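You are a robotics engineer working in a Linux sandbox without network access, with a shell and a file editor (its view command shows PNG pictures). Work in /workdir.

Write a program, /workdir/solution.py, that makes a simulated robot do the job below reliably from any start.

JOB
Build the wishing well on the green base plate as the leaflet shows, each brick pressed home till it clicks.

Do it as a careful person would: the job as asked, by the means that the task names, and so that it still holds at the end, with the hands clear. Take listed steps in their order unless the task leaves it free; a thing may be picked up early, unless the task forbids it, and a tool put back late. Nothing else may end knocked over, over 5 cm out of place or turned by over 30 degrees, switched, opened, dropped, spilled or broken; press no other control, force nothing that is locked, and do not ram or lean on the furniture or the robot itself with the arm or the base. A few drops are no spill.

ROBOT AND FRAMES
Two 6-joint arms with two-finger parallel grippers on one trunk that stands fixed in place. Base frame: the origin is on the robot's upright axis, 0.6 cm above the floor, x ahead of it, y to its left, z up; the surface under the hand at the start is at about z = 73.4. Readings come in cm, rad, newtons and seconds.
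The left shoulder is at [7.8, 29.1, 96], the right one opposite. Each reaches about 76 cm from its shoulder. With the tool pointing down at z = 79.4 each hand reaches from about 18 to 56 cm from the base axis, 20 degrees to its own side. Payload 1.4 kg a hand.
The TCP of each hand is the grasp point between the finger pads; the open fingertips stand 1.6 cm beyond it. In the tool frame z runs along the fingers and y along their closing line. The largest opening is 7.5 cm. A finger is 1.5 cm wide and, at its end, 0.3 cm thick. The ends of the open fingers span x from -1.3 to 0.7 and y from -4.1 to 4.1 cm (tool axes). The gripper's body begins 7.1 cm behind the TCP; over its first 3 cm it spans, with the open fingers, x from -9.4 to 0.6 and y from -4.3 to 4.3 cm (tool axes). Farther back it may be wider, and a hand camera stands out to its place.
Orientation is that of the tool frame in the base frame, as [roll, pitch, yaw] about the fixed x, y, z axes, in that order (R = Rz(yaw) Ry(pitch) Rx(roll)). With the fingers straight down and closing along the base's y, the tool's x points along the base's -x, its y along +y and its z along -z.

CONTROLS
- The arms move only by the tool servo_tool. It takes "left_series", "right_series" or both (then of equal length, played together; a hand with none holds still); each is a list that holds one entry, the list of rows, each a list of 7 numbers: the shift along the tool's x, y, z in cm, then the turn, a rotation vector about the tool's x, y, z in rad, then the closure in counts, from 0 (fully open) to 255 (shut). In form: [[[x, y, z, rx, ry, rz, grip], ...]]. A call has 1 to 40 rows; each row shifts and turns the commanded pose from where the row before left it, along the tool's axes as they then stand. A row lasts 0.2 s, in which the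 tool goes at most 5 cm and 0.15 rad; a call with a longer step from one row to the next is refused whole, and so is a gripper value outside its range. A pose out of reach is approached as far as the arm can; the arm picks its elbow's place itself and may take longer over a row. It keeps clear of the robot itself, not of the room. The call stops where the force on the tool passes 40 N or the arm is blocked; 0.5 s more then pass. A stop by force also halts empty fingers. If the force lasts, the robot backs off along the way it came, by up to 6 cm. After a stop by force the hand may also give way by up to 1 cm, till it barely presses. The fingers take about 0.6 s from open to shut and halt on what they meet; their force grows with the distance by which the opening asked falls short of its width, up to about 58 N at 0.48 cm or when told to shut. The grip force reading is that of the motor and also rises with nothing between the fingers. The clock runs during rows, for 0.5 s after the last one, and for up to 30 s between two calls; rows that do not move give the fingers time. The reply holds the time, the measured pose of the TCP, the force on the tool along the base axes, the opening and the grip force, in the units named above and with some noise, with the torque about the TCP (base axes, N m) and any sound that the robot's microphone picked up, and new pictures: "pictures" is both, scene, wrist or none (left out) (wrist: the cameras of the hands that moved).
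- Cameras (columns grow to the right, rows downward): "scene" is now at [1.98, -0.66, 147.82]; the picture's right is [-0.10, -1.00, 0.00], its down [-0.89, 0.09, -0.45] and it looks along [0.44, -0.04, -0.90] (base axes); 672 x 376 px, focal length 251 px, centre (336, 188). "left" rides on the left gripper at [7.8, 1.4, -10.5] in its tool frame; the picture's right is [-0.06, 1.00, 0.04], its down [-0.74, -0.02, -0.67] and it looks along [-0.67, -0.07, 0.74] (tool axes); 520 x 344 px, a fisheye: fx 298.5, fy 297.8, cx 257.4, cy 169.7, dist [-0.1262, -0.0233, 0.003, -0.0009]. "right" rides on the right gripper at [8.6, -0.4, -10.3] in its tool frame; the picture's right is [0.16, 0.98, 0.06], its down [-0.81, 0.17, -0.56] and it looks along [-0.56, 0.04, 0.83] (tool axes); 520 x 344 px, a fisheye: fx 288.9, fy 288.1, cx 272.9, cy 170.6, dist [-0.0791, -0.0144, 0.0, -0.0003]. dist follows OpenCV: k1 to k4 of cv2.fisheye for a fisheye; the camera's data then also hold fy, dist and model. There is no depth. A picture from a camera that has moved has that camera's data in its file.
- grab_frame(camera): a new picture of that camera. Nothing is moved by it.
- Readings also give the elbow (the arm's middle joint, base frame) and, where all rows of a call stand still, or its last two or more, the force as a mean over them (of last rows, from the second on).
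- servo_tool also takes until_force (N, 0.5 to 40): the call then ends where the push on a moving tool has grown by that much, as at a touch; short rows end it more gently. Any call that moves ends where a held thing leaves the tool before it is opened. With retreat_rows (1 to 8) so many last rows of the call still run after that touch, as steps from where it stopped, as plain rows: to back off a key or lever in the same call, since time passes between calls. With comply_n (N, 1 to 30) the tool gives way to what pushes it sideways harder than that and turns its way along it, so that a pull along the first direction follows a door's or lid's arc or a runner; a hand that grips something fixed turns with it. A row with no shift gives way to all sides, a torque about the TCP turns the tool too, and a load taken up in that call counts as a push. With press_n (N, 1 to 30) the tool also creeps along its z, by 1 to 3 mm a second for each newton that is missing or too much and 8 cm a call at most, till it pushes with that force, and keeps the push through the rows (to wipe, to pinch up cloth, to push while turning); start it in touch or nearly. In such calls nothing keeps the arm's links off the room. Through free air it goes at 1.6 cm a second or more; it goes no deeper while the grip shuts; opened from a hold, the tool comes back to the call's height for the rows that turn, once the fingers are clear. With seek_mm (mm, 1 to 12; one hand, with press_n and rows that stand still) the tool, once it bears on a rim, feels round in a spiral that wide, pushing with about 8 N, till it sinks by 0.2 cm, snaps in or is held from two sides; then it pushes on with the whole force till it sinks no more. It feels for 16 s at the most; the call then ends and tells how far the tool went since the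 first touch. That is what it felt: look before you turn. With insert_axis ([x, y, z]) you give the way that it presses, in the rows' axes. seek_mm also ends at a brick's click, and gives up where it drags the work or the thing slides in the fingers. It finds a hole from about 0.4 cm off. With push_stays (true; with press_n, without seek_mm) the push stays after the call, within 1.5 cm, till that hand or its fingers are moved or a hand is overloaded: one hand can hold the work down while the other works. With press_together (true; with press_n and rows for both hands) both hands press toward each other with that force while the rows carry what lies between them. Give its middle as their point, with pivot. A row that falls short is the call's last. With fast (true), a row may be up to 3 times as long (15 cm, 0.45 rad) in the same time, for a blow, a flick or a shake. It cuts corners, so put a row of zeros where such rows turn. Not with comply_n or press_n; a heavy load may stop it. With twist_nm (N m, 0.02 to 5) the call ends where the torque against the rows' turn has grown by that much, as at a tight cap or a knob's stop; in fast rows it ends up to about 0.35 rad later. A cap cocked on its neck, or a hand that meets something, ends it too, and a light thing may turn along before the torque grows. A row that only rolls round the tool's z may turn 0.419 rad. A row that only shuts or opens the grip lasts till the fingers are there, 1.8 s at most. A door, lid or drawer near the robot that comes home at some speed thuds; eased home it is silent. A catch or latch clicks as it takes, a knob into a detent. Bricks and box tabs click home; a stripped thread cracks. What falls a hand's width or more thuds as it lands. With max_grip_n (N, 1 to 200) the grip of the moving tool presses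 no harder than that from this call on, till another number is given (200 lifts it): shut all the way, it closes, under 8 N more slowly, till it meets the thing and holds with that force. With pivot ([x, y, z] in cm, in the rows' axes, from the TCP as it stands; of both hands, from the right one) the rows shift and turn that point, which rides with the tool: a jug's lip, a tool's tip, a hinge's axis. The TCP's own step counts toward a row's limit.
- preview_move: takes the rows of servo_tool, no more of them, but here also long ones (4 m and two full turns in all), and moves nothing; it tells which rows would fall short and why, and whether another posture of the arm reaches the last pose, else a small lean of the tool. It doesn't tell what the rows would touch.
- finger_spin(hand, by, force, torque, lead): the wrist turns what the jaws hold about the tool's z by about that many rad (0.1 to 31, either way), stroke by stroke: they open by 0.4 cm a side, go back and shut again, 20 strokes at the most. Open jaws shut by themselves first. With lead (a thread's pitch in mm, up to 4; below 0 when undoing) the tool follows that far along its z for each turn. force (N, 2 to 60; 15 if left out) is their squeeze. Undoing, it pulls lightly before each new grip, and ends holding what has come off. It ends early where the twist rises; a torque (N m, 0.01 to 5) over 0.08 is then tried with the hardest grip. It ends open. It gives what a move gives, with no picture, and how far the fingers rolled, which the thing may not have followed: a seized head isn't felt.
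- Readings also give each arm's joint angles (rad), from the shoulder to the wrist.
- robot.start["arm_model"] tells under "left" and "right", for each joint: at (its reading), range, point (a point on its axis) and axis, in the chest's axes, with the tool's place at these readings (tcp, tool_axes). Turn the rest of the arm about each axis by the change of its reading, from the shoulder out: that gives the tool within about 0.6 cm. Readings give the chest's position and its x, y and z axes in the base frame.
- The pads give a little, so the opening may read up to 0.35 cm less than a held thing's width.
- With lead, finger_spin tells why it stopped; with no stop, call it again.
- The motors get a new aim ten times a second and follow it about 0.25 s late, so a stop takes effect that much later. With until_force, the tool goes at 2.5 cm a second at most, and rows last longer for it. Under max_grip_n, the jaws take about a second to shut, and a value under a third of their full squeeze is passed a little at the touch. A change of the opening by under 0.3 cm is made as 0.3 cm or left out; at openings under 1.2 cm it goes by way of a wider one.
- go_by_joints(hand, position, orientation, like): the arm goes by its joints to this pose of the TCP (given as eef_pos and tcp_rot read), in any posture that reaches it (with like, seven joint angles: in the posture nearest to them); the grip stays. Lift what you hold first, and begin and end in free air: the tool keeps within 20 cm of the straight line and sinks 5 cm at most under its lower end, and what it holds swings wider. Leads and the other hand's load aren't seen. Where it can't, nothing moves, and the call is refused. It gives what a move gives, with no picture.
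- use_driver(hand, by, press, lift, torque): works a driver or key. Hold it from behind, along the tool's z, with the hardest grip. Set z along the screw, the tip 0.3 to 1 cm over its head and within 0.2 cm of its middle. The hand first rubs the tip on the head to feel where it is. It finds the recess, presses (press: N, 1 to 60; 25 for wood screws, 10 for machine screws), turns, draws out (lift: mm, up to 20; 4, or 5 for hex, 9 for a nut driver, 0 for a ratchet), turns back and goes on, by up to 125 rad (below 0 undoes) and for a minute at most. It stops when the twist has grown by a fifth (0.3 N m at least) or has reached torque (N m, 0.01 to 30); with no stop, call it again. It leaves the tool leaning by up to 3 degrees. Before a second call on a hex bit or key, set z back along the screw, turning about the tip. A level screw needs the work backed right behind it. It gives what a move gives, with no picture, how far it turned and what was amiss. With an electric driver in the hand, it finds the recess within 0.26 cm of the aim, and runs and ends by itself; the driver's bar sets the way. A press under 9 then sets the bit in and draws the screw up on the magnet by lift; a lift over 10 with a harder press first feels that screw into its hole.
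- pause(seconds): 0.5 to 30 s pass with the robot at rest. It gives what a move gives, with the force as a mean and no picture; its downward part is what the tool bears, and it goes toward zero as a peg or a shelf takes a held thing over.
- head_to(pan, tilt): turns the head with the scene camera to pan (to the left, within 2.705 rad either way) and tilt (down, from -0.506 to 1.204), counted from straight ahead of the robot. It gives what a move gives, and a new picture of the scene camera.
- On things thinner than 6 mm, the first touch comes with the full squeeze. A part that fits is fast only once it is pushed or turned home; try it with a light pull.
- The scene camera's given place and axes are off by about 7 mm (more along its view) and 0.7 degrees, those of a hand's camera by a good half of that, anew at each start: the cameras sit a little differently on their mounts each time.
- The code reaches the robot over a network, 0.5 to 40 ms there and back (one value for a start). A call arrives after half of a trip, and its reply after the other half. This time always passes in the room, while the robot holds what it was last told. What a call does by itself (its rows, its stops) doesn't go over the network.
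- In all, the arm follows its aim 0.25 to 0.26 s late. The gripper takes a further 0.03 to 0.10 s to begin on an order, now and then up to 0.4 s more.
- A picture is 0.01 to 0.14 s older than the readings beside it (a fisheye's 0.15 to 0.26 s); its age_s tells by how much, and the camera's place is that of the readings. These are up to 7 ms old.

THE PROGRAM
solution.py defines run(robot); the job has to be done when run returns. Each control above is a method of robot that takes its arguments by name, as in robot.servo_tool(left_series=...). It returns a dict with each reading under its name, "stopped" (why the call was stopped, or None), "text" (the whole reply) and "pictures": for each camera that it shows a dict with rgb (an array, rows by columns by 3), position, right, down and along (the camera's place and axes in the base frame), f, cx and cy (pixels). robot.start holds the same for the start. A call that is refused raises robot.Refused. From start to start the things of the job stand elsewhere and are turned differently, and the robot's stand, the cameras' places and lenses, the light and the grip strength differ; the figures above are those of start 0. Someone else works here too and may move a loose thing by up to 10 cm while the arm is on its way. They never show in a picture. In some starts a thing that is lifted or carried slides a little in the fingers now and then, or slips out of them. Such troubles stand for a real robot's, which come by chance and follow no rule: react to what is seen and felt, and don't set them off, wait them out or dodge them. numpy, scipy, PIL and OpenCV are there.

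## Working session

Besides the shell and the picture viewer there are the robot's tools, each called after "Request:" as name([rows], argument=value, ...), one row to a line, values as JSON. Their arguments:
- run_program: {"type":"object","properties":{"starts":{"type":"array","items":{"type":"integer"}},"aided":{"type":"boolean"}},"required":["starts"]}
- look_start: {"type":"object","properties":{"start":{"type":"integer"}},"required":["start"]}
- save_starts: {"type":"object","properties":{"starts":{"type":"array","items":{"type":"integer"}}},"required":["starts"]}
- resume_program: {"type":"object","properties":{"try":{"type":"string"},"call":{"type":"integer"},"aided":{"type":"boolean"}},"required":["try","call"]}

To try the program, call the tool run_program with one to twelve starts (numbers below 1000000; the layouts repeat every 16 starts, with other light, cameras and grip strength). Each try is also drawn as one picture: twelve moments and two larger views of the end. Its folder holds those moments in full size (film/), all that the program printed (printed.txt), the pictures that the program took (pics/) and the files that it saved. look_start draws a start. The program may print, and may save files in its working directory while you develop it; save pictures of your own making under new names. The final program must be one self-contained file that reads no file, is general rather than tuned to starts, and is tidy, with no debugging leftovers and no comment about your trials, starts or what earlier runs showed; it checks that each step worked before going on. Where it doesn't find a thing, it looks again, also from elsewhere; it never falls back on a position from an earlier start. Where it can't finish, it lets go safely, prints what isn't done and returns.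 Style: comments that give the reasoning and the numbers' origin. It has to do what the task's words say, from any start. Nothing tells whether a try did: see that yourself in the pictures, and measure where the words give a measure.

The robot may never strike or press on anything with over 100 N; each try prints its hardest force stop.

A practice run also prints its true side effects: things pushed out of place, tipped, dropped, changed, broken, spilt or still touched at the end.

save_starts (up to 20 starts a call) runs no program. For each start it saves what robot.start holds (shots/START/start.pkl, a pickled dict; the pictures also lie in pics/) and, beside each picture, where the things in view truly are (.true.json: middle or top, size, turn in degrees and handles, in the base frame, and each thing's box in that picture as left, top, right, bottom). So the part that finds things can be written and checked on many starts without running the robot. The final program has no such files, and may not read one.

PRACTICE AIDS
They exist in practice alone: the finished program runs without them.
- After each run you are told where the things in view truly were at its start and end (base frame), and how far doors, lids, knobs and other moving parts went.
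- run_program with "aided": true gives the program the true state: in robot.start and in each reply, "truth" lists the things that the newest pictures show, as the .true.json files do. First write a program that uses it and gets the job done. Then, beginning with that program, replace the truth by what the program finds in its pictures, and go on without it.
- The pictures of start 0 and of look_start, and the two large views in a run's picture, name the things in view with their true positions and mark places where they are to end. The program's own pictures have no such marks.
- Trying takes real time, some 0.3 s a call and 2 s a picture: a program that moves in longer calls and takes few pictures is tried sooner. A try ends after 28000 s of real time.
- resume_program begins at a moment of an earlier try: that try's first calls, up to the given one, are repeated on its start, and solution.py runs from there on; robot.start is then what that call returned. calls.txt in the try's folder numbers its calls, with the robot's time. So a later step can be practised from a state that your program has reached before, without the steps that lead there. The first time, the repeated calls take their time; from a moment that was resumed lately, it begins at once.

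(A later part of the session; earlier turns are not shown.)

View /workdir/tmp/m.png

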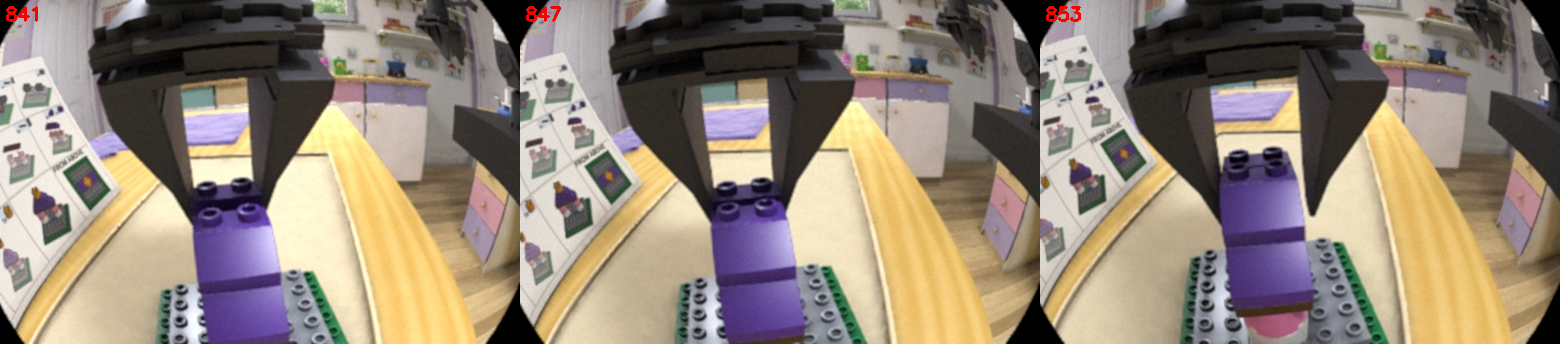

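```bash
cd /workdir; awk '$1>=835 && $1<=1128' runs/040_start228/exp.txt | grep -E "STEP|heard|press|check|REGRASP|TOP" | sed 's/  */ /g' | cut -c1-110; echo; for f in runs/0{28,29,30,34,40}_*/exp.txt; do awk -v f=$f '/ check /{last=$0} /STEP|END/{ if(last ~ /pop/ || last ~ /click.*click/) print substr(f,6,13), name, last; last=""; name=$3" "$4" "$5}' $f; done | sed 's/  */ /g' | cut -c1-190
```

```text
851 ! heard: click
851 press 23 ['click'] [-1.5 -1. -8.3]
856 check [ 0.0 0.1 0.0| 0.2 0.5 0.1] rawz -0.3 m0.60 ['click']
856 STEP 8 purple 2x2 brick t=1202 cost 6.9 [ 64.49 -16.88 74.74]
883 STEP 8 purple 2x2 brick t=1233 cost 0.6 [ 52.57 -28.28 74.72]
919 ! heard: click
919 press 16 ['click'] [-0.6 0. -6. ]
924 check [-0.0 -0.1 0.3|-0.3 -0.6 -0.1] rawz 0.0 m0.68 ['click']
924 STEP 8 purple slope t=1275 cost 0.6 [ 57.15 -29.52 74.69]
951 ! heard: pop
972 ! heard: click
973 ! heard: pop
973 press 23 ['click', 'pop'] [ -4.1 -0.1 -10.3]
980 check [ 0.3 0.1 0.9| 0.4 -2.0 0.3] rawz -0.3 m0.68 ['pop', 'click', 'pop']
985 ! heard: click
989 press 36 [] [ -6.6 -2. -15.3]
993 check [ 0.1 -0.1 0.9|-0.2 -1.3 0.1] rawz -0.3 m0.67 ['pop', 'click', 'pop', 'click']
1000 press 36 [] [ -7.6 -0.9 -15.3]
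1004 check [ 0.1 -0.1 0.9|-0.6 -1.3 -0.0] rawz -0.7 m0.67 ['pop', 'click', 'pop', 'click']
1004 STEP 8 purple slope t=1362 cost 1.5 [46.62 6.94 74.91]
1044 press 23 [] [-3. -1.8 -7.7]
1051 check [ 0.4 0.1 0.0| 0.4 -2.0 0.4] rawz 0.5 m0.66 []
1057 ! heard: click
1059 press 13 [] [-1.4 -0.4 -1.9]
1063 check [ 0.2 0.1 0.0| 0.1 -2.4 0.2] rawz 0.4 m0.65 ['click']
1063 STEP 9 purple slope t=1426 cost 8.9 [64.05 19.85 74.33]
1094 STEP 9 purple slope t=1475 cost 0.5 [48.9 1.56 74.72]
1119 ! heard: click
1123 press 9 [] [-0.6 -0.2 -1.7]
1128 check [ 3.9 -1.0 4.2| 0.7 -0.1 0.0] rawz 3.8 m0.69 ['click']
1128 REGRASP

028_start64/e 5 white round 435 check [ 0.0 0.2 0.6| 1.1 -1.5 0.4] rawz 0.2 m0.61 ['pop', 'click', 'click']
028_start66/e 8 purple 2x2 757 check [-0.0 -0.3 0.0|-0.2 -0.2 0.2] rawz -0.6 m0.64 ['click', 'pop', 'click']
028_start67/e 6 pink round 514 check [-0.1 -0.3 0.0| 0.1 0.8 -0.1] rawz -0.4 m0.64 ['pop', 'click', 'click']
028_start70/e 6 pink round 494 check [ 0.1 0.2 0.3|-0.4 -1.0 0.2] rawz 0.3 m0.65 ['pop', 'click', 'click']
028_start70/e 6 pink round 546 check [-0.2 -0.3 0.0| 0.4 0.1 0.9] rawz -0.6 m0.51 ['click', 'pop', 'click']
028_start70/e 8 purple slope 856 check [ 0.4 -0.0 0.6| 0.1 -1.7 0.2] rawz -1.1 m0.67 ['click', 'pop', 'click']
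028_start71/e 5 white round 438 check [-0.1 -0.1 0.6|-0.1 -0.7 0.5] rawz 0.3 m0.66 ['click', 'pop', 'click']
028_start84/e 8 purple slope 882 check [ 0.1 -0.1 0.9| 0.2 -1.4 -0.2] rawz -0.4 m0.67 ['click', 'pop', 'click']
028_start85/e 10 yellow round 1109 check [ 0.2 -0.3 0.0|-0.6 -0.8 -0.3] rawz -0.4 m0.68 ['pop', 'click']
029_start129/ 4 grey 2x2 338 check [-0.3 0.1 0.0|-0.1 1.0 -0.0] rawz 1.3 m0.49 ['click', 'pop', 'click']
029_start130/ 6 pink round 609 check [ 0.1 -0.0 0.0|-0.2 0.2 -0.2] rawz 0.2 m0.45 ['click', 'pop', 'click']
029_start130/ 8 purple 2x2 720 check [-0.0 -0.2 0.3|-0.5 0.1 -0.4] rawz -0.0 m0.67 ['click', 'pop', 'click']
029_start131/ 5 white round 448 check [-0.0 -0.0 0.6|-0.2 -0.7 0.8] rawz 0.5 m0.64 ['pop', 'click', 'click']
029_start131/ 9 purple slope 920 check [ 0.4 -0.3 0.6|-1.0 -2.1 0.3] rawz -1.1 m0.49 ['click', 'pop', 'click']
029_start135/ 6 pink round 613 check [-0.1 -0.1 0.0|-0.3 -1.3 -0.1] rawz -0.6 m0.61 ['pop', 'click', 'click']
029_start138/ 4 grey 2x2 430 check [ 0.3 -0.2 0.0|-0.4 -0.0 -0.5] rawz 0.9 m0.46 ['click', 'pop', 'click']
029_start142/ 9 purple slope 1171 check [-0.1 -0.1 0.0| 0.2 -0.3 0.1] rawz -0.3 m0.68 ['pop', 'click']
029_start143/ 5 white round 396 check [ 0.3 -0.2 0.6|-0.5 -0.0 -0.5] rawz -0.6 m0.52 ['click', 'pop', 'click']
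029_start143/ 8 purple slope 636 check [ 0.4 0.1 0.6| 0.1 -1.1 0.1] rawz -0.9 m0.58 ['click', 'pop', 'click']
030_start145/ 8 purple slope 739 check [ 0.2 -0.0 0.0|-0.7 -0.6 0.5] rawz -0.5 m0.69 ['click', 'pop', 'click']
030_start149/ 9 purple slope 923 check [ 0.2 0.3 0.0| 0.2 0.3 0.8] rawz -1.6 m0.57 ['pop', 'click']
030_start150/ 10 yellow round 971 check [ 0.1 -0.1 0.0| 0.4 -0.3 -0.3] rawz -0.5 m0.70 ['click', 'pop', 'click']
030_start152/ 6 pink round 474 check [ 0.0 0.1 0.6|-0.9 -0.2 -0.7] rawz 1.0 m0.57 ['pop', 'click', 'click', 'pop', 'click']
030_start152/ 7 brown 2x6 513 check [ 0.1 -0.1 0.0|-0.2 -0.4 -0.2] rawz -0.6 m0.62 ['pop', 'click', 'click']
030_start155/ 5 white round 461 check [ 0.7 -0.2 0.9|-0.9 -1.3 -0.1] rawz -1.1 m0.50 ['pop', 'click', 'click']
030_start158/ 5 white round 536 check [-0.1 0.1 0.3|-0.1 -0.8 -0.5] rawz 0.2 m0.63 ['pop', 'click', 'click']
030_start158/ 8 purple 2x2 810 check [-0.1 0.1 0.0| 0.1 0.4 0.1] rawz -0.5 m0.73 ['click', 'pop', 'click']
030_start164/ 8 purple 2x2 828 check [ 0.3 -0.1 0.3|-0.4 -0.6 -0.2] rawz -0.6 m0.65 ['click', 'pop', 'click']
034_start192/ 10 yellow round 989 check [-0.1 0.2 0.0|-0.1 0.4 -0.2] rawz -0.4 m0.66 ['pop', 'click']
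034_start194/ 10 yellow round 992 check [ 0.1 -0.3 0.0|-0.5 -0.3 -0.8] rawz -0.6 m0.65 ['pop', 'click']
034_start195/ 4 grey 2x2 334 check [-0.1 -0.1 0.3|-0.4 -0.6 0.3] rawz 0.7 m0.50 ['click', 'pop', 'click']
034_start196/ 8 purple slope 1047 check [ 0.2 0.4 0.0| 0.3 -1.3 0.2] rawz -0.7 m0.64 ['click', 'pop', 'click']
034_start197/ 5 white round 466 check [ 0.1 -0.1 0.3|-0.8 0.3 0.1] rawz -0.1 m0.54 ['pop', 'click', 'click']
034_start199/ 3 grey 2x6 175 check [ 0.2 -0.0 0.3|-0.1 -0.3 0.1] rawz 0.7 m0.70 ['click', 'pop', 'click']
034_start199/ 9 purple slope 923 check [ 0.1 -0.0 0.9| 0.0 -1.3 -0.0] rawz -0.3 m0.79 ['click', 'pop', 'click', 'pop', 'pop', 'click']
034_start202/ 5 white round 468 check [-0.2 0.1 0.6|-1.6 -0.3 -0.3] rawz 0.5 m0.63 ['pop', 'click', 'click']
034_start203/ 6 pink round 513 check [-0.0 -0.3 0.0| 0.8 1.3 -0.9] rawz -0.7 m0.55 ['click', 'pop', 'click']
034_start207/ 10 yellow round 918 check [-0.0 0.1 0.0| 0.9 -1.0 0.6] rawz -0.2 m0.64 ['click', 'pop', 'click']
040_start196/ 9 purple slope 1139 check [ 0.4 -0.1 0.6|-0.2 -1.6 -0.3] rawz -1.5 m0.67 ['click', 'pop', 'click']
040_start198/ 5 white round 458 check [ 0.1 0.1 0.3|-0.9 0.0 0.2] rawz 1.0 m0.68 ['click', 'pop', 'click']
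040_start204/ 8 purple 2x2 631 check [ 0.0 0.1 0.0| 0.6 -0.2 0.1] rawz -0.1 m0.56 ['click', 'pop', 'click']
040_start204/ 8 purple slope 675 check [ 0.0 0.1 0.9| 0.1 -0.9 -0.0] rawz 0.1 m0.55 ['click', 'pop', 'click']
040_start225/ 3 grey 2x6 182 check [ 0.1 0.3 0.3| 0.2 -0.3 -0.1] rawz 0.9 m0.66 ['click', 'pop', 'click']
040_start225/ 3 grey 2x6 286 check [ 0.1 -0.2 0.0| 0.2 0.2 -0.1] rawz 0.7 m0.65 ['click', 'pop', 'click']
040_start228/ 5 white round 686 check [ 0.3 0.1 0.3| 0.4 -0.8 -0.1] rawz -0.2 m0.65 ['click', 'pop', 'click']
040_start228/ 8 purple slope 1004 check [ 0.1 -0.1 0.9|-0.6 -1.3 -0.0] rawz -0.7 m0.67 ['pop', 'click', 'pop', 'click']
040_start229/ 6 pink round 533 check [-0.3 0.2 0.0|-0.0 0.9 0.2] rawz -0.2 m0.58 ['pop', 'click', 'click']
040_start229/ 8 purple 2x2 724 check [-0.0 -0.1 0.0|-0.3 0.2 0.1] rawz -0.4 m0.71 ['click', 'pop', 'click']
040_start229/ 9 purple slope 894 check [ 0.3 -0.3 0.9|-0.3 -1.7 -0.7] rawz -0.0 m0.73 ['pop', 'click']
040_start230/ 3 grey 2x6 255 check [-0.0 -0.2 0.0| 0.2 -0.2 -0.0] rawz -0.1 m0.58 ['click', 'pop', 'click']
040_start231/ 4 grey 2x2 325 check [-0.0 0.1 0.6| 0.6 -1.2 0.1] rawz 0.2 m0.29 ['click', 'pop', 'click']
040_start238/ 4 grey 2x2 479 check [-0.0 -0.4 0.0|-0.9 0.3 -0.2] rawz 0.5 m0.47 ['click', 'pop', 'click']
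040_start238/ 6 pink round 759 check [-0.3 -0.3 0.0|-0.9 -0.3 -0.6] rawz 0.0 m0.52 ['pop', 'click', 'click']
```

```bash
cd /workdir && ls src && wc -l src/*.py && cat src/pb_build.py
```

```text
dev.py
hook_drill.py
hook_drop.py
lib0.py
lib1.py
lib2.py
p1_geometry.py
p2_shapes.py
p3_vision.py
p4_kinematics.py
p5_survey.py
p6_arm.py
p7_find.py
p8_plan.py
p9_site.py
pa_choose.py
pb_build.py
rec.py
    93 src/dev.py
    17 src/hook_drill.py
    20 src/hook_drop.py
    70 src/lib0.py
    40 src/lib1.py
    91 src/lib2.py
   122 src/p1_geometry.py
   186 src/p2_shapes.py
   367 src/p3_vision.py
    59 src/p4_kinematics.py
    92 src/p5_survey.py
   171 src/p6_arm.py
   214 src/p7_find.py
    67 src/p8_plan.py
   273 src/p9_site.py
   247 src/pa_choose.py
   583 src/pb_build.py
    64 src/rec.py
  2776 total
# --------------------------------------------------------------------------------------
# Building
# --------------------------------------------------------------------------------------

BEARING_DOWN = 3.0  # N; enough to find the studs, and little enough to slide on them
# Pressing forces (N). The arm bends under load and cocks a brick that it holds, so the hardest
# presses are left to the fingertips, under which the brick is free to lie flat. Calls stop at 40.
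PRESSES_HELD, PRESSES_FREE = (9, 16, 23), (13, 25, 36)
# Ways to search the table: the camera's distance, pictures in a row, and the hand's turn.
SEARCHES = ((28, 5, 0.0), (22, 7, 0.8), (24, 6, -0.8))
DRAW = 1.6  # a base plate too far off is drawn nearer by this, of which friction takes about half


def clicked(arm):
    """A brick clicks as it goes home, and pops if it comes loose again."""
    return arm.sounds.count("click") > arm.sounds.count("pop")


class Builder:
    def __init__(self, robot):
        self.robot, self.site = robot, Site(robot)
        self.planner = Planner(self.site)
        self.to_do = list(LEAFLET)
        self.pending = None  # the move whose brick has touched its studs, but is not yet home
        self.presses = 0  # how often that brick has been pressed from above
        self.searches = 0  # how often the brick that is due has been searched for
        self.draws = 0  # how often the base plate has been drawn nearer
        self.last_seen = self.origin = None  # its last known place, and its pose when it was taken

    # ---- Finding and taking a brick ----

    def find(self, kind):
        """The loose bricks of a kind. A missing one is looked for, each time from elsewhere."""
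        site, tray = self.site, self.site.tray

        def known(match=0.0):
            return [brick for brick in site.stock if brick.kind is kind and brick.match > match]

        needed = sum(entry[1] is kind for entry in self.to_do)
        if site.astray is not kind:
            site.astray = None
        if len(known()) < needed:
            distance, count, turn = SEARCHES[self.searches % len(SEARCHES)]
            site.astray = kind if self.searches else site.astray
            self.searches += 1
            goal = len(known(CLEAR_MATCH)) + needed - len(known())
            hx, hy = tray.half
            points = [apply(tray.frame, [x, y, 0])
                      for x in (-hx - 4, -4, hx - 6) for y in np.linspace(-hy - 4, hy + 6, count)]
            points.sort(key=lambda point: norm(point - self.last_seen))
            first = [np.r_[self.last_seen[:2], tray.frame[2, 3]], site.plate[:3, 3]]
            site.sweep(first + points, distance, turn, lambda: len(known(CLEAR_MATCH)) >= goal)
        if not known():
            raise Trouble(f"no {kind.name} is to be seen")
        # The set has no spares, so any beyond those still needed are chance patterns.
        bricks = sorted(known(), key=lambda brick: -brick.match)[:needed]
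        return [brick for brick in bricks if site.on_plate(brick.middle)] or bricks

    def look_at(self, arm, brick, T):
        """Hovers over the pose T and looks whether the brick is still there, and what is by it."""
        self.last_seen, arm.gap = brick.middle, 6.0
        back = 2.2 * brick.kind.long * T[:2, 0]  # else its near end would be outside the picture
        self.site.travel(arm, shift(*back, 5.5) @ T)
        self.site.scan(arm.look(), brick.middle)
        log("  hover", [(b.kind.name, round(b.match, 2), round(tilt_of(b.pose) / DEG), (b.middle - brick.middle).round(1)) for b in self.site.dbg])
        if self.site.on_plate(brick.middle) and brick in self.site.stock:
            self.site.stock.remove(brick)  # among built-in bricks, only a fresh sight will do
        for other in self.site.stock:
            if other.kind is brick.kind and norm(other.middle - brick.middle) < 3:
                return other
        raise Trouble(f"the {brick.kind.name} is not where it was")

    def refine(self, arm, brick, reach, height_spread):
        """Measures a loose brick's pose again from close by."""
        view = arm.look()
        seen = refitted(view, brick, reach, height_spread)
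        log("  refine", fmt(offset(brick.pose, seen.pose)), "%.2f" % seen.match)
        needed = FAINT_MATCH * view.shows(brick.kind, inv(view.camera) @ seen.pose)
        if seen.match < needed or abs(seen.bottom - brick.bottom) > 1:
            self.site.stock.remove(brick)
            raise Trouble(f"the {brick.kind.name} has moved")
        brick.pose = seen.pose

    def straddle(self, arm, brick, grasp):
        """Lowers the open fingers round the brick, measuring it anew on the way."""
        hold = tip_corners(brick.pose @ grasp.T)[:, 2].min() - brick.bottom
        depth = brick.top - brick.bottom - hold
        self.site.travel(arm, raised(approach(brick, grasp), depth + 1))
        self.refine(arm, brick, 2, 0.3)
        T = approach(brick, grasp)
        arm.settle(raised(T, depth + 0.3))
        # Pictures leave the height 2 mm open, so for a low hold the tips feel for the ground.
        feel = hold < 0.33
        touched = arm.sink(raised(T, -1.8 * feel))
        above = tip_corners(arm.pose)[:, 2].min() - brick.bottom
        log("  ground" if feel else "  down", "%.2f F %.1f" % (above, arm.support), touched)
        if touched and above > max(0.5, hold + 0.3):
            raise Trouble("the fingers came down on something")
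        if feel:
            brick.pose = raised(brick.pose, max(above, -0.2))
        self.refine(arm, brick, 1.2, 0.02 if feel else 0.1)
        brick.pose = raised(brick.pose, 0.07 * feel)  # what the arm bends under that touch
        T = approach(brick, grasp)
        for _ in range(5):
            arm.settle(T)
            miss = (arm.pose - T)[:3, 3]
            if norm(miss[:2]) < 0.2 and abs(miss[2]) < (0.07 if feel else 0.12):
                break
        arm.play([arm.angles(T)])  # joints that are left wound up slip on as the fingers shut

    def close_on(self, kind, grasp):
        """Shuts the fingers, which have to halt at a brick's width."""
        grasp.arm.grip(0)
        if not 2.8 < grasp.arm.opening < 3.3 + abs(grasp.skew) / 15:
            self.let_go(grasp.arm)
            raise Trouble(f"the fingers did not get hold of the {kind.name}")

    def pick(self, move, seats):
        """Takes the brick up. Returns the move as it is after a close look at the brick."""
        arm, site = move.grasp.arm, self.site
        self.planner.failures.append(approach(move.brick, move.grasp))
        brick = self.look_at(arm, move.brick, approach(move.brick, move.grasp))
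        self.planner.failures.pop()
        move = self.planner.choose([brick], seats, arm)
        if move.brick is None:
            raise Trouble(f"the {brick.kind.name} needs another plan")
        grasp, kind, obstacles = move.grasp, brick.kind, site.obstacles(brick)
        log("  grasp", arm.name, grasp.tilt, grasp.skew, "cost %.1f" % move.cost, "seat" if move.spot is None else move.spot[:3, 3])
        self.planner.failures.append(approach(brick, grasp))
        # The room beside the brick is shared evenly between it and its neighbours.
        room = obstacles.gap(approach(brick, grasp), hand_balls(arm, 2 * PITCH))
        arm.gap = 2 * PITCH + np.clip(room, 0.7, 1.8) + abs(grasp.skew) / 30
        self.straddle(arm, brick, grasp)
        site.stock.remove(brick)
        self.close_on(kind, grasp)
        # Closing has centred the brick between the fingers and squared it to them.
        slack = offset(arm.pose, approach(brick, grasp)) * [1, 0, 1, 0, 1, 0]
        log("  shut", fmt(slack), arm.opening)
        arm.load = Brick(kind, nudge(slack) @ inv(grasp.T))
        self.origin = arm.pose @ arm.load.pose
        arm.move(raised(arm.pose, 3))
        self.see_load(arm, arm.look())
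        self.planner.failures.pop()
        return move

    def see_load(self, arm, view, others=()):
        """Measures how the brick sits in the fingers; it may have slid or tipped."""
        kind, before = arm.load.kind, arm.load.pose
        if arm.opening < 2.7:
            raise Trouble(f"the {kind.name} has slipped from the fingers")
        pads, to_camera = shift(0, 0, TIP_Z - 0.5), inv(arm.mount)

        def slip(T):
            return offset(pads, arm.mount @ T @ inv(before) @ pads)

        def fitted(T, spread):
            T, gain = view.fit(alone(kind), T, lambda T: slip(T) / spread, view.hand + list(others))
            # A hard shadow can look like a tip, and a neighbour's studs like a slide.
            doubt = 1 + 1.5 * norm(slip(T)[3:]) + 0.7 * norm(slip(T)[:3])
            return gain * view.search(alone(kind), T, 0, view.hand)[0] / doubt, T

        tries = []
        for angle in np.array([0, -7, 7, -15, 15, -25, 25]) * DEG:
            tipped = pads @ pose(rot_y(angle)) @ inv(pads) @ before
            match, T = view.search(alone(kind), to_camera @ tipped, 0.9, view.hand)
            tries.append((match - 0.3 * abs(angle), T))
        score, T = fitted(to_camera @ before, [0.3, 0.1, 0.12, 0.02, 0.015, 0.05])
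        choices = [(1.15 * score, T)]  # another pose has to be clearly better than the old one
        for _, T in ranked(tries)[-2:]:
            if norm(offset(choices[0][1], best(tries)[1])) > 0.15:
                choices.append(fitted(T, [0.3, 0.1, 0.4, 0.02, 0.15, 0.05]))
        arm.load.pose = arm.mount @ right_row(view, kind, best(choices)[1], others)
        self.note = "%s m%.2f%s" % (fmt(offset(pads, arm.load.pose @ inv(before) @ pads)), view.search(alone(kind), best(choices)[1], 0, view.hand)[0], " SLID" * (best(choices) is not choices[0]))
        self.dbg = [(round(s / score, 2), fmt(offset(pads, arm.mount @ T @ inv(before) @ pads))) for s, T in choices]
        if not others: log("  load", self.note)

    def let_go(self, arm):
        """Opens and lifts the hand. Fingers that jam between studs come free as they shut and
        open again a little higher."""
        if not arm.gap:  # let go under load, a brick may spring away
            arm.push(0.5 * UP, tool_tip(arm.pose))
        arm.load, gap = None, arm.gap or np.clip(arm.opening + 1, LOOSE, WIDEST)
        for _ in range(4):
            arm.grip(gap)
            if arm.opening > 3.6:
                arm.move(raised(arm.pose, 4.5), pace=1.5)
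                return
            log("   JAMMED", arm.opening)
            arm.settle(raised(arm.pose, 0.4), free=False)
            arm.grip(0)
        raise Trouble("the fingers do not open")

    def set_down(self, arm, spot):
        """Sets the brick down loose, at about that pose. If the way down is blocked there, it
        goes back to where it was taken."""
        load = arm.load
        for spot in (spot, self.origin):
            T, self.last_seen = spot @ inv(load.pose), spot[:3, 3]
            self.site.travel(arm, raised(T, 2.5))
            arm.sink(raised(T, -2))
            log("  set down", fmt(offset(spot, arm.pose @ load.pose)))
            if (arm.pose - T)[2, 3] < 1.2:
                break
            self.planner.failures += [T, T]
        if tilt_of(spot) < 10 * DEG:  # else it tips over, and has to be looked for
            self.site.stock.append(Brick(load.kind, levelled(arm.pose @ load.pose)))
        self.let_go(arm)

    def drag(self, arm, T, way):
        """Draws a thing along the ground, with the shut fingertips on its top (the tool at T).

        Returns the shift that the hand has made."""
        arm.gap = 0
        arm.move(raised(T, 1.5))
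        arm.sink(raised(T, -1.6))
        start = arm.pose
        for share in np.linspace(0, 1, int(norm(way) / 2.1) + 2):
            arm.push(-2.5 * UP, tool_tip(arm.pose), arm.angles(shift(*way * share) @ start))
        gone = shift(*(arm.pose - start)[:2, 3], 0)
        log("  raked", way, (start - T)[:3, 3], (arm.pose - start)[:3, 3])
        arm.move(raised(arm.pose, 3))
        return gone

    def rake(self, brick):
        """Draws a brick to where it can be grasped."""
        arm, T, way = self.planner.rake(brick)
        seen = self.look_at(arm, brick, raised(T, -1))
        seen.pose = self.drag(arm, shift(*seen.middle - brick.middle) @ T, way) @ seen.pose

    def draw_plate(self, way):
        """Draws the base plate along by what stands highest on it."""
        site = self.site
        top = max((apply(site.plate @ T, kind.top * UP) for kind, T, _ in site.well),
                  key=lambda point: point[2] - point[0] / 100)
        arm, T = self.planner.touch(top, site.obstacles())
        if arm is None:
            raise Trouble("no hand gets at the base plate")
        site.travel(arm, raised(T, 3))
        site.track(arm.look(), ())
        self.draws += 1
        site.plate, site.vouched = self.drag(arm, T, way) @ site.plate, False
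        arm.gap = WIDEST
        site.relocate(arm)

    # ---- Seating it ----

    def neighbours(self, seat):
        """(direction, height) of the bricks that a seat touches at its sides."""
        beside = []
        for other, T, _ in self.site.well:
            if abs((T - seat)[2, 3]) < 0.1 and norm((T - seat)[:2, 3]) < 2.9 * PITCH:
                corners = apply(inv(seat) @ T, other.corners)[:, :2]
                beside.append((np.sign(corners).mean(0), other.height))
        return beside

    def measure(self, arm, seat):
        """The step from the seat to the held brick, both seen in one picture, and the line of
        sight to it, scaled to a height of 1."""
        site, view = self.site, arm.look()
        site.track(view, moved(inv(arm.mount) @ arm.load.pose, alone(arm.load.kind)))
        self.see_load(arm, view, moved(inv(view.camera) @ site.plate, site.well))
        miss = offset(site.plate @ seat, arm.pose @ arm.load.pose)
        sight = miss[:3] - (inv(site.plate @ seat) @ view.camera)[:3, 3]
        log("   miss", fmt(miss), "hand", self.note)
        return miss, sight / sight[2]

    def at_rest(self, seat, place, sight, lowest):
        """Where a brick most likely is that something bears over its seat.

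        A picture tells a direction to half a millimetre and a distance three times worse. So
        the brick is put where on the line of sight it can rest: caught by the studs (down to
        the lowest height), on top of them, on a neighbour, or stuck between two."""
        beside, options = self.neighbours(seat), [(6, place)]
< truncated lines 312-322 >
...studs.

        Friction makes the joints miss by a millimetre, and the studs allow half of that. But
        once they have caught the brick, the loose base plate just goes along with it. If it
        has been stuck, it goes farther, and along one row of studs and then the other."""
        goal, start = self.site.plate @ seat, arm.pose
        back = -miss[:2] * ((1, 1), (0, 1), (1, 0))[stuck]
        way = goal[:3, :2] @ back / (norm(back) + 1e-6)
        q = arm.angles(goal @ shift(*miss[:2] + back, miss[2]) @ inv(goal @ nudge(miss)) @ start)
        point = (start @ arm.load.pose)[:3, 3]
        for sideways in (0.4, 0.8, 1.2, 1.7, 2.3, 3):
            arm.push(sideways * way - BEARING_DOWN * UP, point, q, pace=0.3)
            gone = ((arm.pose - start) @ arm.load.pose)[:3, 3]
            if gone @ way > norm(back) + 0.12 + 0.08 * stuck or gone[2] < -0.25:
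                break
        log("   slide", stuck, sideways, (goal[:3, :3].T @ gone * 10).round(1))

    def press(self, arm, point, forces):
        """Presses down harder and harder till it clicks, and eases off again.

        Then a held brick is let go before the load is gone: the unbending arm would prise it up."""
        self.dbg = start, heard = arm.pose, len(arm.sounds)
        for force in forces:
            arm.push(-force * UP, point, pace=0.9, still=1)
            if clicked(arm):
                break
        log("   press", force, arm.sounds[heard:], ((arm.pose - start)[:3, 3] * 10).round(1))
        arm.push(-0.3 * force * UP, point, pace=2.5)
        arm.gap = LOOSE if arm.load and clicked(arm) else 0
        arm.push(-UP, point, pace=1.5)

    def berth(self, seat):
        """A brick comes down this far from its seat, so as to miss the neighbours' edges."""
        return -0.3 * sum((way for way, _ in self.neighbours(seat)), np.zeros(2))

    def tool_over(self, arm, seat, height):
        return self.site.plate @ seat @ shift(*self.berth(seat), height) @ inv(arm.load.pose)

    def bring_over(self, arm, seat):
        """Carries the brick to just over its seat, correcting by what the pictures show."""
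        shoulder = max((height for _, height in self.neighbours(seat)), default=0)
        summit = max(kind.top + (T - seat)[2, 3] for kind, T, _ in self.site.well)
        for _ in range(3):
            self.site.travel(arm, self.tool_over(arm, seat, summit + 1.6))
            if norm(self.measure(arm, seat)[0][:2]) < 1.2:
                break
        for _ in range(5):
            arm.settle(self.tool_over(arm, seat, shoulder + 0.85))
            self.measure(arm, seat)
            left = offset(self.tool_over(arm, seat, 0) @ arm.load.pose, arm.pose @ arm.load.pose)
            if norm(left[:2]) < 0.35 and norm(left[3:]) < 2.5 * DEG:
                return
        raise Trouble(f"the {arm.load.kind.name} does not come to rest over its seat")

    def feel_for_studs(self, arm, seat):
        """Lowers the held brick, and slides it till the studs catch it. Returns its height.

        A picture hardly tells a near miss from a catch, so it has to stay put through a slide."""
        kind, slid, stuck, place = arm.load.kind, False, 0, 9 * UP
        for _ in range(12):
            if place[2] > STUD_H + 0.01:
                arm.sink(self.tool_over(arm, seat, 0))
            arm.push(-BEARING_DOWN * UP, (arm.pose @ arm.load.pose)[:3, 3])
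            miss, sight = self.measure(arm, seat)
            before, place = place, self.at_rest(seat, miss[:3], sight, 0.26)
            log("    rests", (place * 10).round(1))
            stuck = stuck + 1 if norm(place - before) < 0.07 else 0
            square = norm(place[:2]) < 0.15 and abs(miss[5]) < 0.04 / kind.half[0] ** 0.4
            caught = place[2] < STUD_H - 0.01 and (stuck > 1 or square and place[2] > 0.2)
            if clicked(arm) or slid and caught:
                return miss[2]
            if norm(place[:2]) > 0.7 or norm(miss[3:5]) > 6 * DEG or stuck > 2:
                arm.move(raised(arm.pose, 1), self.tool_over(arm, seat, place[2] + 0.8))
                self.measure(arm, seat)
                place = 9 * UP
            else:  # from a neighbour's top it has to go to its berth first
                aside = self.berth(seat) * (place[2] > STUD_H + 0.2)
                self.slide(arm, seat, np.r_[place[:2] - aside, place[2], miss[3:]], stuck)
                slid = True
        raise Trouble(f"the {kind.name} does not find its studs")

    def put_on(self, move):
        """Seats the held brick, presses it and lets go.

        A short brick that does not give way stands on top of the studs after all, and might fall
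        off if it were let go. With its height known, the picture tells how far it has to slide."""
        arm, seat, kind = move.grasp.arm, move.seat, move.brick.kind
        for _ in range(4):
            self.pending = None
            height = self.feel_for_studs(arm, seat)
            self.pending = move
            if kind is TILE:  # it is so low that the fingers would jam between the studs
                break
            self.press(arm, (arm.pose @ arm.load.pose)[:3, 3], PRESSES_HELD)
            if clicked(arm) or kind.long:
                break
            miss, sight = self.measure(arm, seat)
            log("   sunk %.1f" % (10 * (height - miss[2])))
            if miss[2] < max(height - 0.1, 0.18):
                break
            log("   ON TOP")
            miss[:3] += sight * (STUD_H - miss[2])
            self.slide(arm, seat, miss, 0)
        self.let_go(arm)

    def see_seat(self, move):
        """The step from a move's seat to the brick that stands on it. None if there is none."""
        site, seat, arm, kind = self.site, move.seat, move.grasp.arm, move.brick.kind
        above = raised(site.plate @ seat @ move.grasp.T, 4.5)
        if norm((arm.pose - above)[:3, 3]) > 2.5:
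            site.travel(arm, above)
        view = arm.look()
        site.track(view, moved(inv(view.camera) @ site.plate @ seat, alone(kind)))
        plate = inv(view.camera) @ site.plate
        well = moved(plate, site.well)
        match, T = view.search(alone(kind), plate @ seat @ shift(0, 0, 0.15), 0.6)
        prior = near_to(plate @ seat, [0.2, 0.2, 0.3, 0.05, 0.05, 0.05])
        T = right_row(view, kind, view.fit(alone(kind), T, prior, view.hand + well)[0], well)
        miss = offset(plate @ seat, T)
        sight = miss[:3] - inv(plate @ seat)[:3, 3]
        self.dbg = miss[2]
        miss[:3] = self.at_rest(seat, miss[:3], sight / sight[2], 0)
        log("   check", fmt(miss), "rawz %.1f" % (self.dbg * 10), "m%.2f" % match, arm.sounds)
        aside = max(norm(miss[:2]), 0.1)  # the farther off, the more easily edges match by chance
        return miss if match > 0.2 + aside / 2 and aside < 0.6 and miss[2] > -0.3 else None

    def press_on_top(self, arm, point):
        """Presses on a point with the lower corner of the shut fingertips.

        To reach the far end of a long brick, the hand may have to point farther out."""
        for pitch in np.arange(0, 12, 2) * DEG:
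            T = pose(rot(rot_z(bearing(arm, point)) @ [0, -pitch, 0])) @ arm.pose
            corners = tip_corners(T)
            share = np.clip(0.5 + (corners[0, 2] - corners[1, 2]) / 0.25, 0.1, 0.9)
            T = shift(*point - (1 - share) * corners[0] - share * corners[1]) @ T
            if arm.angles(raised(T, 2.5))[2] > LOWEST[2] + 0.15:
                break
        log("   PITCHED %.0f" % (pitch / DEG)) if pitch else None
        if arm.gap:
            arm.grip(0)
        arm.move(raised(T, 1.2))
        arm.sink(raised(T, -1.2))
        self.press(arm, apply(arm.pose @ inv(T), point), PRESSES_FREE)
        arm.move(raised(arm.pose, 2.5))

    def make_sure(self):
        """The pending brick has to look home and to have clicked.

        Till then it is pressed from above where it stands highest. A long one takes more force
        than the arm may give, so it goes down end by end. One that will not sink is seated anew."""
        site, move = self.site, self.pending
        grasp, seat, arm, kind = move.grasp, move.seat, move.grasp.arm, move.brick.kind
        rounds = 6 if kind.long else 4
        for count in range(rounds + 1):
            miss = self.see_seat(move)
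            if miss is None:  # taken for loose by mistake, it would lift the base plate along
                site.relocate(arm)
                miss = self.see_seat(move)
            if miss is None:
                site.lost = clicked(arm)  # then it cannot have gone, so the view must be wrong
                if not site.lost:
                    self.pending, self.last_seen = None, (site.plate @ seat)[:3, 3]
                    site.stock.append(Brick(kind, raised(site.plate @ seat, STUD_H)))
                raise Trouble(f"the {kind.name} is not on its seat")
            # Clicks at the same moment are heard as one, so after pops the last sound decides.
            heard = clicked(arm) or (arm.sounds[-1:] == ["click"] and self.presses > 1)
            askew = norm(miss[3:5]) > 5 * DEG or abs(miss[5]) > 3 * DEG
            aside, proud = norm(miss[:2]), miss[2]
            if aside < 0.2 and proud < 0.2 and (heard or self.presses > 11 and not askew):
                if not heard:
                    print(f"The {kind.name} sits flush, but no click was heard.")
                site.well.append((kind, seat, len(site.well)))
                self.to_do = [entry for entry in self.to_do if norm((entry[2] - seat)[:3, 3]) > 0.1]
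                self.pending, self.searches, site.vouched = None, 0, False
                self.planner.forgive_seats()
                return
            if aside > 0.15 or proud > 0.5 or count >= rounds / 2 and (askew or proud > 0.25):
                break
            if count == rounds:
                raise Trouble(f"the {kind.name} does not click")
            spot = np.clip(np.array([-miss[4], miss[3]]) / (3 * DEG), -0.55, 0.55)
            if kind.long:
                spot[0] = 3.0 * (-1) ** count
            elif kind is SLOPE:
                spot[0] = -0.45
            self.press_on_top(arm, apply(site.plate @ seat, [*spot, proud + kind.top]))
            self.presses += 1
        log("  REGRASP")
        T, arm.gap = levelled(site.plate @ seat @ nudge(miss)) @ grasp.T, LOOSE
        arm.move(raised(T, kind.top + 0.5))
        arm.sink(T)
        self.close_on(kind, grasp)
        arm.load = Brick(kind, inv(grasp.T))
        self.put_on(move)

    # ---- The whole job ----

    def advance(self):
        """Makes one move toward the next brick of the leaflet."""
        if self.pending:
            self.make_sure()
            return
        step, kind, _ = self.to_do[0]
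        seats = [seat for s, k, seat in self.to_do if (s, k) == (step, kind)]
        bricks, middle = self.find(kind), self.site.plate[:3, 3]
        nearer = rot_z(bearing(self.site.nearest_arm(middle), middle)) @ [-DRAW, 0, 0]
        if self.draws < 3 and self.planner.eased_by(nearer, kind, seats):
            self.draw_plate(nearer)
            return
        move = self.planner.choose(bricks, seats)
        log("STEP", step, kind.name, "t=%.0f" % self.robot.last["time_s"], "cost %.1f" % move.cost, move.brick and move.brick.middle)
        if move.brick is None:
            self.rake(min(bricks, key=lambda brick: brick.middle[0]))
            return
        arm = move.grasp.arm
        move = self.pick(move, seats)
        if move.seat is None:
            self.set_down(arm, move.spot)
            return
        self.planner.failures.append(self.site.plate @ move.seat @ move.grasp.T)
        self.bring_over(arm, move.seat)
        arm.sounds, self.presses = [], 0
        self.put_on(move)
        self.planner.failures.pop()

    def recover(self):
        """Empties the hands, gently, and lifts them clear. A brick that has touched its studs is
        left there, since it may hold fast and would take the loose base plate along."""
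        site = self.site
        site.astray = self.to_do[0][1] if self.to_do else None
        for arm in site.working[:]:
            arm.regain_aim()
            if arm.load and self.pending:
                self.let_go(arm)
            elif arm.load:
                arm.grip(0)
                if arm.opening < 1.5:
                    arm.load, self.last_seen = None, tool_tip(arm.pose)
            if site.tray and tool_tip(arm.pose)[2] < site.plate[2, 3] + 16:
                arm.move(raised(arm.pose, 3.5))
            if site.lost:
                site.relocate(arm)
            if arm.load:
                tool = inv(arm.load.pose)
                ways = self.planner.set_downs(arm.load.kind, arm, tool, site.obstacles())
                self.set_down(arm, cheapest([(0 if site.lost else np.inf, self.origin), *ways])[1])
        if site.lost:
            site.overlook()
            site.relocate(site.nearest_arm(site.plate[:3, 3]))
        if site.lost:
            raise Trouble("the base plate is not to be made out")

    def persist(self, action, done, tries):
        """Repeats an action till its purpose is served, putting things right after a mishap."""
        reasons, tidy = ["it took too many moves"], True
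        for _ in range(tries):
            try:
                if not tidy:
                    self.recover()
                tidy = True
                action()
                if done():
                    return
            except (Trouble, self.robot.Refused) as trouble:
                reasons.append(str(trouble))
                log("TROUBLE", trouble)
                tidy = False
                if reasons.count(str(trouble)) > 4:
                    break
        with suppress(Trouble, self.robot.Refused):
            self.recover()
        raise Trouble(reasons[-1])

    def take_stock(self):
        site = self.site
        hx, side = site.tray.half[0], site.working[0].side
        self.planner.face_plate()
        self.last_seen = site.plate[:3, 3]
        site.sweep([apply(site.tray.frame, [x, y * side, 0])
                    for y in (28, 0, -28) for x in (1 - hx, hx - 9)[::1 if y else -1]], 29)
        log("stock", sorted(b.kind.name for b in site.stock))

    def build(self):
        try:
            self.persist(self.site.get_bearings, lambda: True, 4)
            self.persist(self.take_stock, lambda: True, 3)
            while self.to_do:
                left = len(self.to_do)
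                self.persist(self.advance, lambda: len(self.to_do) < left, 20)
            print("The wishing well is built.")
        except Trouble as trouble:
            print(f"Stopped, since {trouble}. Not built in:",
                  ", ".join(f"{kind.name} (step {step})" for step, kind, _ in self.to_do))
        for arm in self.site.working[:]:
            with suppress(Trouble):
                self.persist(lambda: self.site.park(arm), lambda: True, 3)


def run(robot):
    Builder(robot).build()
```

```bash
cd /workdir && sed -n 262,285p src/pb_build.py && cat src/p6_arm.py
```

```text
        miss = offset(site.plate @ seat, arm.pose @ arm.load.pose)
        sight = miss[:3] - (inv(site.plate @ seat) @ view.camera)[:3, 3]
        log("   miss", fmt(miss), "hand", self.note)
        return miss, sight / sight[2]

    def at_rest(self, seat, place, sight, lowest):
        """Where a brick most likely is that something bears over its seat.

        A picture tells a direction to half a millimetre and a distance three times worse. So
        the brick is put where on the line of sight it can rest: caught by the studs (down to
        the lowest height), on top of them, on a neighbour, or stuck between two."""
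        beside, options = self.neighbours(seat), [(6, place)]
        for level in [*np.arange(STUD_H, lowest - 0.02, -0.03), *(height for _, height in beside)]:
            spot = place + sight * (level - place[2])
            faults = [max(spot[:2] @ way, 0) for way, height in beside if height > level]
            faults.append(min((max(-spot[:2] @ way, 0) for way, height in beside
                               if height == level), default=0))
            faults.append(norm(spot[:2]) if level < STUD_H else 0.08)
            options.append((((level - place[2]) / 0.13) ** 2 + (norm(faults) / 0.05) ** 2, spot))
        return cheapest(options)[1]

    def slide(self, arm, seat, miss, stuck):
        """Slides the brick back by its miss, and a little more, while it bears on the studs.

# --------------------------------------------------------------------------------------
# Moving an arm
# --------------------------------------------------------------------------------------

# Each joint acts as a spring toward its aim (N cm per rad, from the force readings under
# load), and its friction stops it about this short of the aim (rad).
STIFFNESS = np.array([8000, 8000, 8000, 1000, 1000, 1000])
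FRICTION = np.array([0.0027, 0.0062, 0.0032, 0.0023, 0.003, 0.003])
WIDEST = 7.5  # the fingers' opening


class Trouble(Exception):
    """A step has not worked out. It may be tried again after a new look."""


def tool_tip(T):
    return apply(T, [0, 0, TIP_Z])


def bearing(arm, point):
    x, y, _ = point - arm_base(arm.side)
    return np.arctan2(y, x)


class Arm:
    """One arm. Its poses are true ones, as far as the joints' bias is known."""

    def __init__(self, robot, name, side):
        self.robot, self.name, self.side = robot, name, side
        self.bias = np.zeros(6)  # the true angles less the read ones
        self.sag = np.zeros(6)  # how far the joints rest from their aim, friction apart
        self.gap = WIDEST  # the opening that the next move asks for
        self.load = None  # the brick in the fingers, with its pose in the tool's frame
        self.sounds = []
        self.read(robot.start)
        self.aim, self.adrift = self.stated, False
        picture = robot.start["pictures"][name]
        self.lens = Lens(picture)
        self.stated_mount = self.mount = inv(self.stated) @ camera_pose(picture)

    def read(self, reply):
        turn = Rotation.from_euler("xyz", reply[self.name + "_tcp_rot"])
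        self.stated = pose(turn.as_matrix(), reply[self.name + "_eef_pos"])
        self.q = posture(self.side, self.stated)
        self.opening = reply[self.name + "_opening"]
        self.support = reply[self.name + "_contact_force"][2]
        self.sounds += re.findall("click|pop", str(reply.get("heard")))

    @property
    def pose(self):
        return tool_pose(self.side, self.q + self.bias)

    def angles(self, T):
        """What the joints read with the tool truly at T."""
        return posture(self.side, T) - self.bias

    def leeway(self, T):
        q = posture(self.side, T)
        return min(leeway(q), leeway(q - self.bias))

    def play(self, postures=(), pace=2.0, still=0, pictures="none"):
        """Moves the aim through these joint angles at that pace (cm a row), then waits."""
        closure, rows, aims = int(round(255 * (1 - self.gap / WIDEST))), [], [self.aim]
        for q in postures:
            start = posture(self.side, aims[-1])
            # Its neighbours make up for what the elbow may not stretch, or the hand would dip.
            relief = max(LOWEST[2] - 0.03 - (q + self.sag)[2], 0) * np.array([0, 0.5, 0, 0.5, 0, 0])
            end = np.clip(q + self.sag - relief, LOWEST - 0.03, HIGHEST + 0.03)
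            step = offset(aims[-1], tool_pose(self.side, end))
            count = int(max(norm(step[:3]) / pace, norm(step[3:]) / 0.12)) + 1
            aims += [tool_pose(self.side, q) for q in np.linspace(start, end, count + 1)[1:]]
        aims += [aims[-1]] * still
        for before, after in zip(aims, aims[1:]):
            rows.append([*map(float, offset(before, after)), closure])
        for first in range(0, len(rows), 40):
            part = rows[first:first + 40]
            reply = self.robot.servo_tool(**{self.name + "_series": [part]}, pictures=pictures)
            self.read(reply)
            self.aim = aims[first + len(part)]
            fell_short = re.search("out of reach|would meet", reply["text"])
            if reply["stopped"] or fell_short:
                self.aim = self.stated
                self.adrift = "now the measured" not in reply["text"]
                raise Trouble(f"the {self.name} arm stopped ({reply['stopped'] or fell_short[0]})")
        return reply

    def regain_aim(self):
        """Rows count from the last aim, which a broken-off call leaves unknown: this sets it."""
        if self.adrift:
            self.aim = raised(self.stated, 0.5)
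            angles = Rotation.from_matrix(self.aim[:3, :3]).as_euler("xyz")
            with suppress(self.robot.Refused):
                self.read(self.robot.go_by_joints(hand=self.name, position=self.aim[:3, 3].tolist(),
                                                  orientation=angles.tolist()))
                self.adrift = False

    def learn_sag(self, before):
        """After a move through free air: what friction does not explain of the lag is sag."""
        lag = posture(self.side, self.aim) - self.q - self.sag
        friction = np.where(np.abs(self.q - before) > 0.003, np.sign(self.q - before) * FRICTION,
                            np.clip(lag, -FRICTION, FRICTION))
        self.sag = self.sag + 0.3 * np.clip(lag - friction, -0.015, 0.015)

    def move(self, *path, pace=2.0):
        """Goes straight from pose to pose, and ends in free air."""
        postures, before = [], self.q
        start = tool_pose(self.side, posture(self.side, self.aim) - self.sag + self.bias)
        for A, B in zip((start,) + path, path):
            step = offset(A, B)
            shares = np.linspace(0, 1, int(norm(step[:3]) / pace * 1.1) + 2)[1:]
            postures += [self.angles(A @ nudge(step * share)) for share in shares]
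        self.play(postures, pace)
        self.learn_sag(([before] + postures)[-2])

    def settle(self, T, free=True):
        """Makes a short, exact move: each joint aims beyond its goal by what friction takes."""
        before, goal = self.q, self.angles(T)
        self.play([goal + np.clip(3 * (goal - before), -FRICTION, FRICTION)], pace=0.9)
        if free:
            self.learn_sag(before)

    def sink(self, T):
        """Lowers the tool to T in steps that press with a few newtons at the most.

        Returns whether something bore it on the way. Friction alone can hold the arm back or
        show as a force, so it takes both signs together."""
        step = 0.7
        for _ in range(14):
            before = self.pose[2, 3] - T[2, 3]
            self.settle(raised(T, max(before - step, 0.7 - step)), free=False)
            left = self.pose[2, 3] - T[2, 3]
            if left < 0.2:
                break
            if before - left < max(min(step, before) - 0.3, 0.1):
                if self.support > 2.4 or step - (before - left) > 1.3:
                    return True
                step += 0.3
        return False

    def push(self, force, point, q=None, pace=0.6, still=0):
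        """Winds the joints' springs up from the angles q, so that the point pushes with just
        that force. Aiming straight beyond it would also push sideways, on so soft a wrist."""
        wrench = np.r_[force, np.cross(point - self.pose[:3, 3], force)]
        torques = jacobian(self.side, self.q + self.bias).T @ wrench
        self.play([(self.q if q is None else q) + torques / STIFFNESS], pace, still)

    def grip(self, gap):
        self.gap = gap
        self.play(still=1)

    def look(self):
        """A picture with the arm at rest."""
        picture = self.play(still=1, pictures="wrist")["pictures"][self.name]
        hand = moved(inv(self.mount), finger_parts(self.opening) + [(PALM, np.eye(4), "palm")])
        return View(picture, self.lens, self.pose @ self.mount, hand)

    def find_mount(self, view):
        """Finds where the camera truly sits from the dark fingers in its picture."""
        bright = cv2.GaussianBlur(view.rgb, (0, 0), 1).max(2)
        rows, cols = np.array(bright.shape) // 5
        dark = bright < cv2.threshold(bright[rows:-rows, cols:-cols], 0, 1, cv2.THRESH_OTSU)[0]
        fingers, tool = finger_parts(self.opening), inv(self.stated_mount)

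        def prior(T):
            return offset(self.stated_mount, inv(T)) / [0.5, 0.5, 0.7, 0.005, 0.005, 0.005]

        palm = [(PALM, tool, "palm")]
        tool = view.fit_outline(fingers, tool, dark & ~green_mask(view), prior, palm)
        return inv(view.fit(fingers, tool, prior, palm)[0])
```

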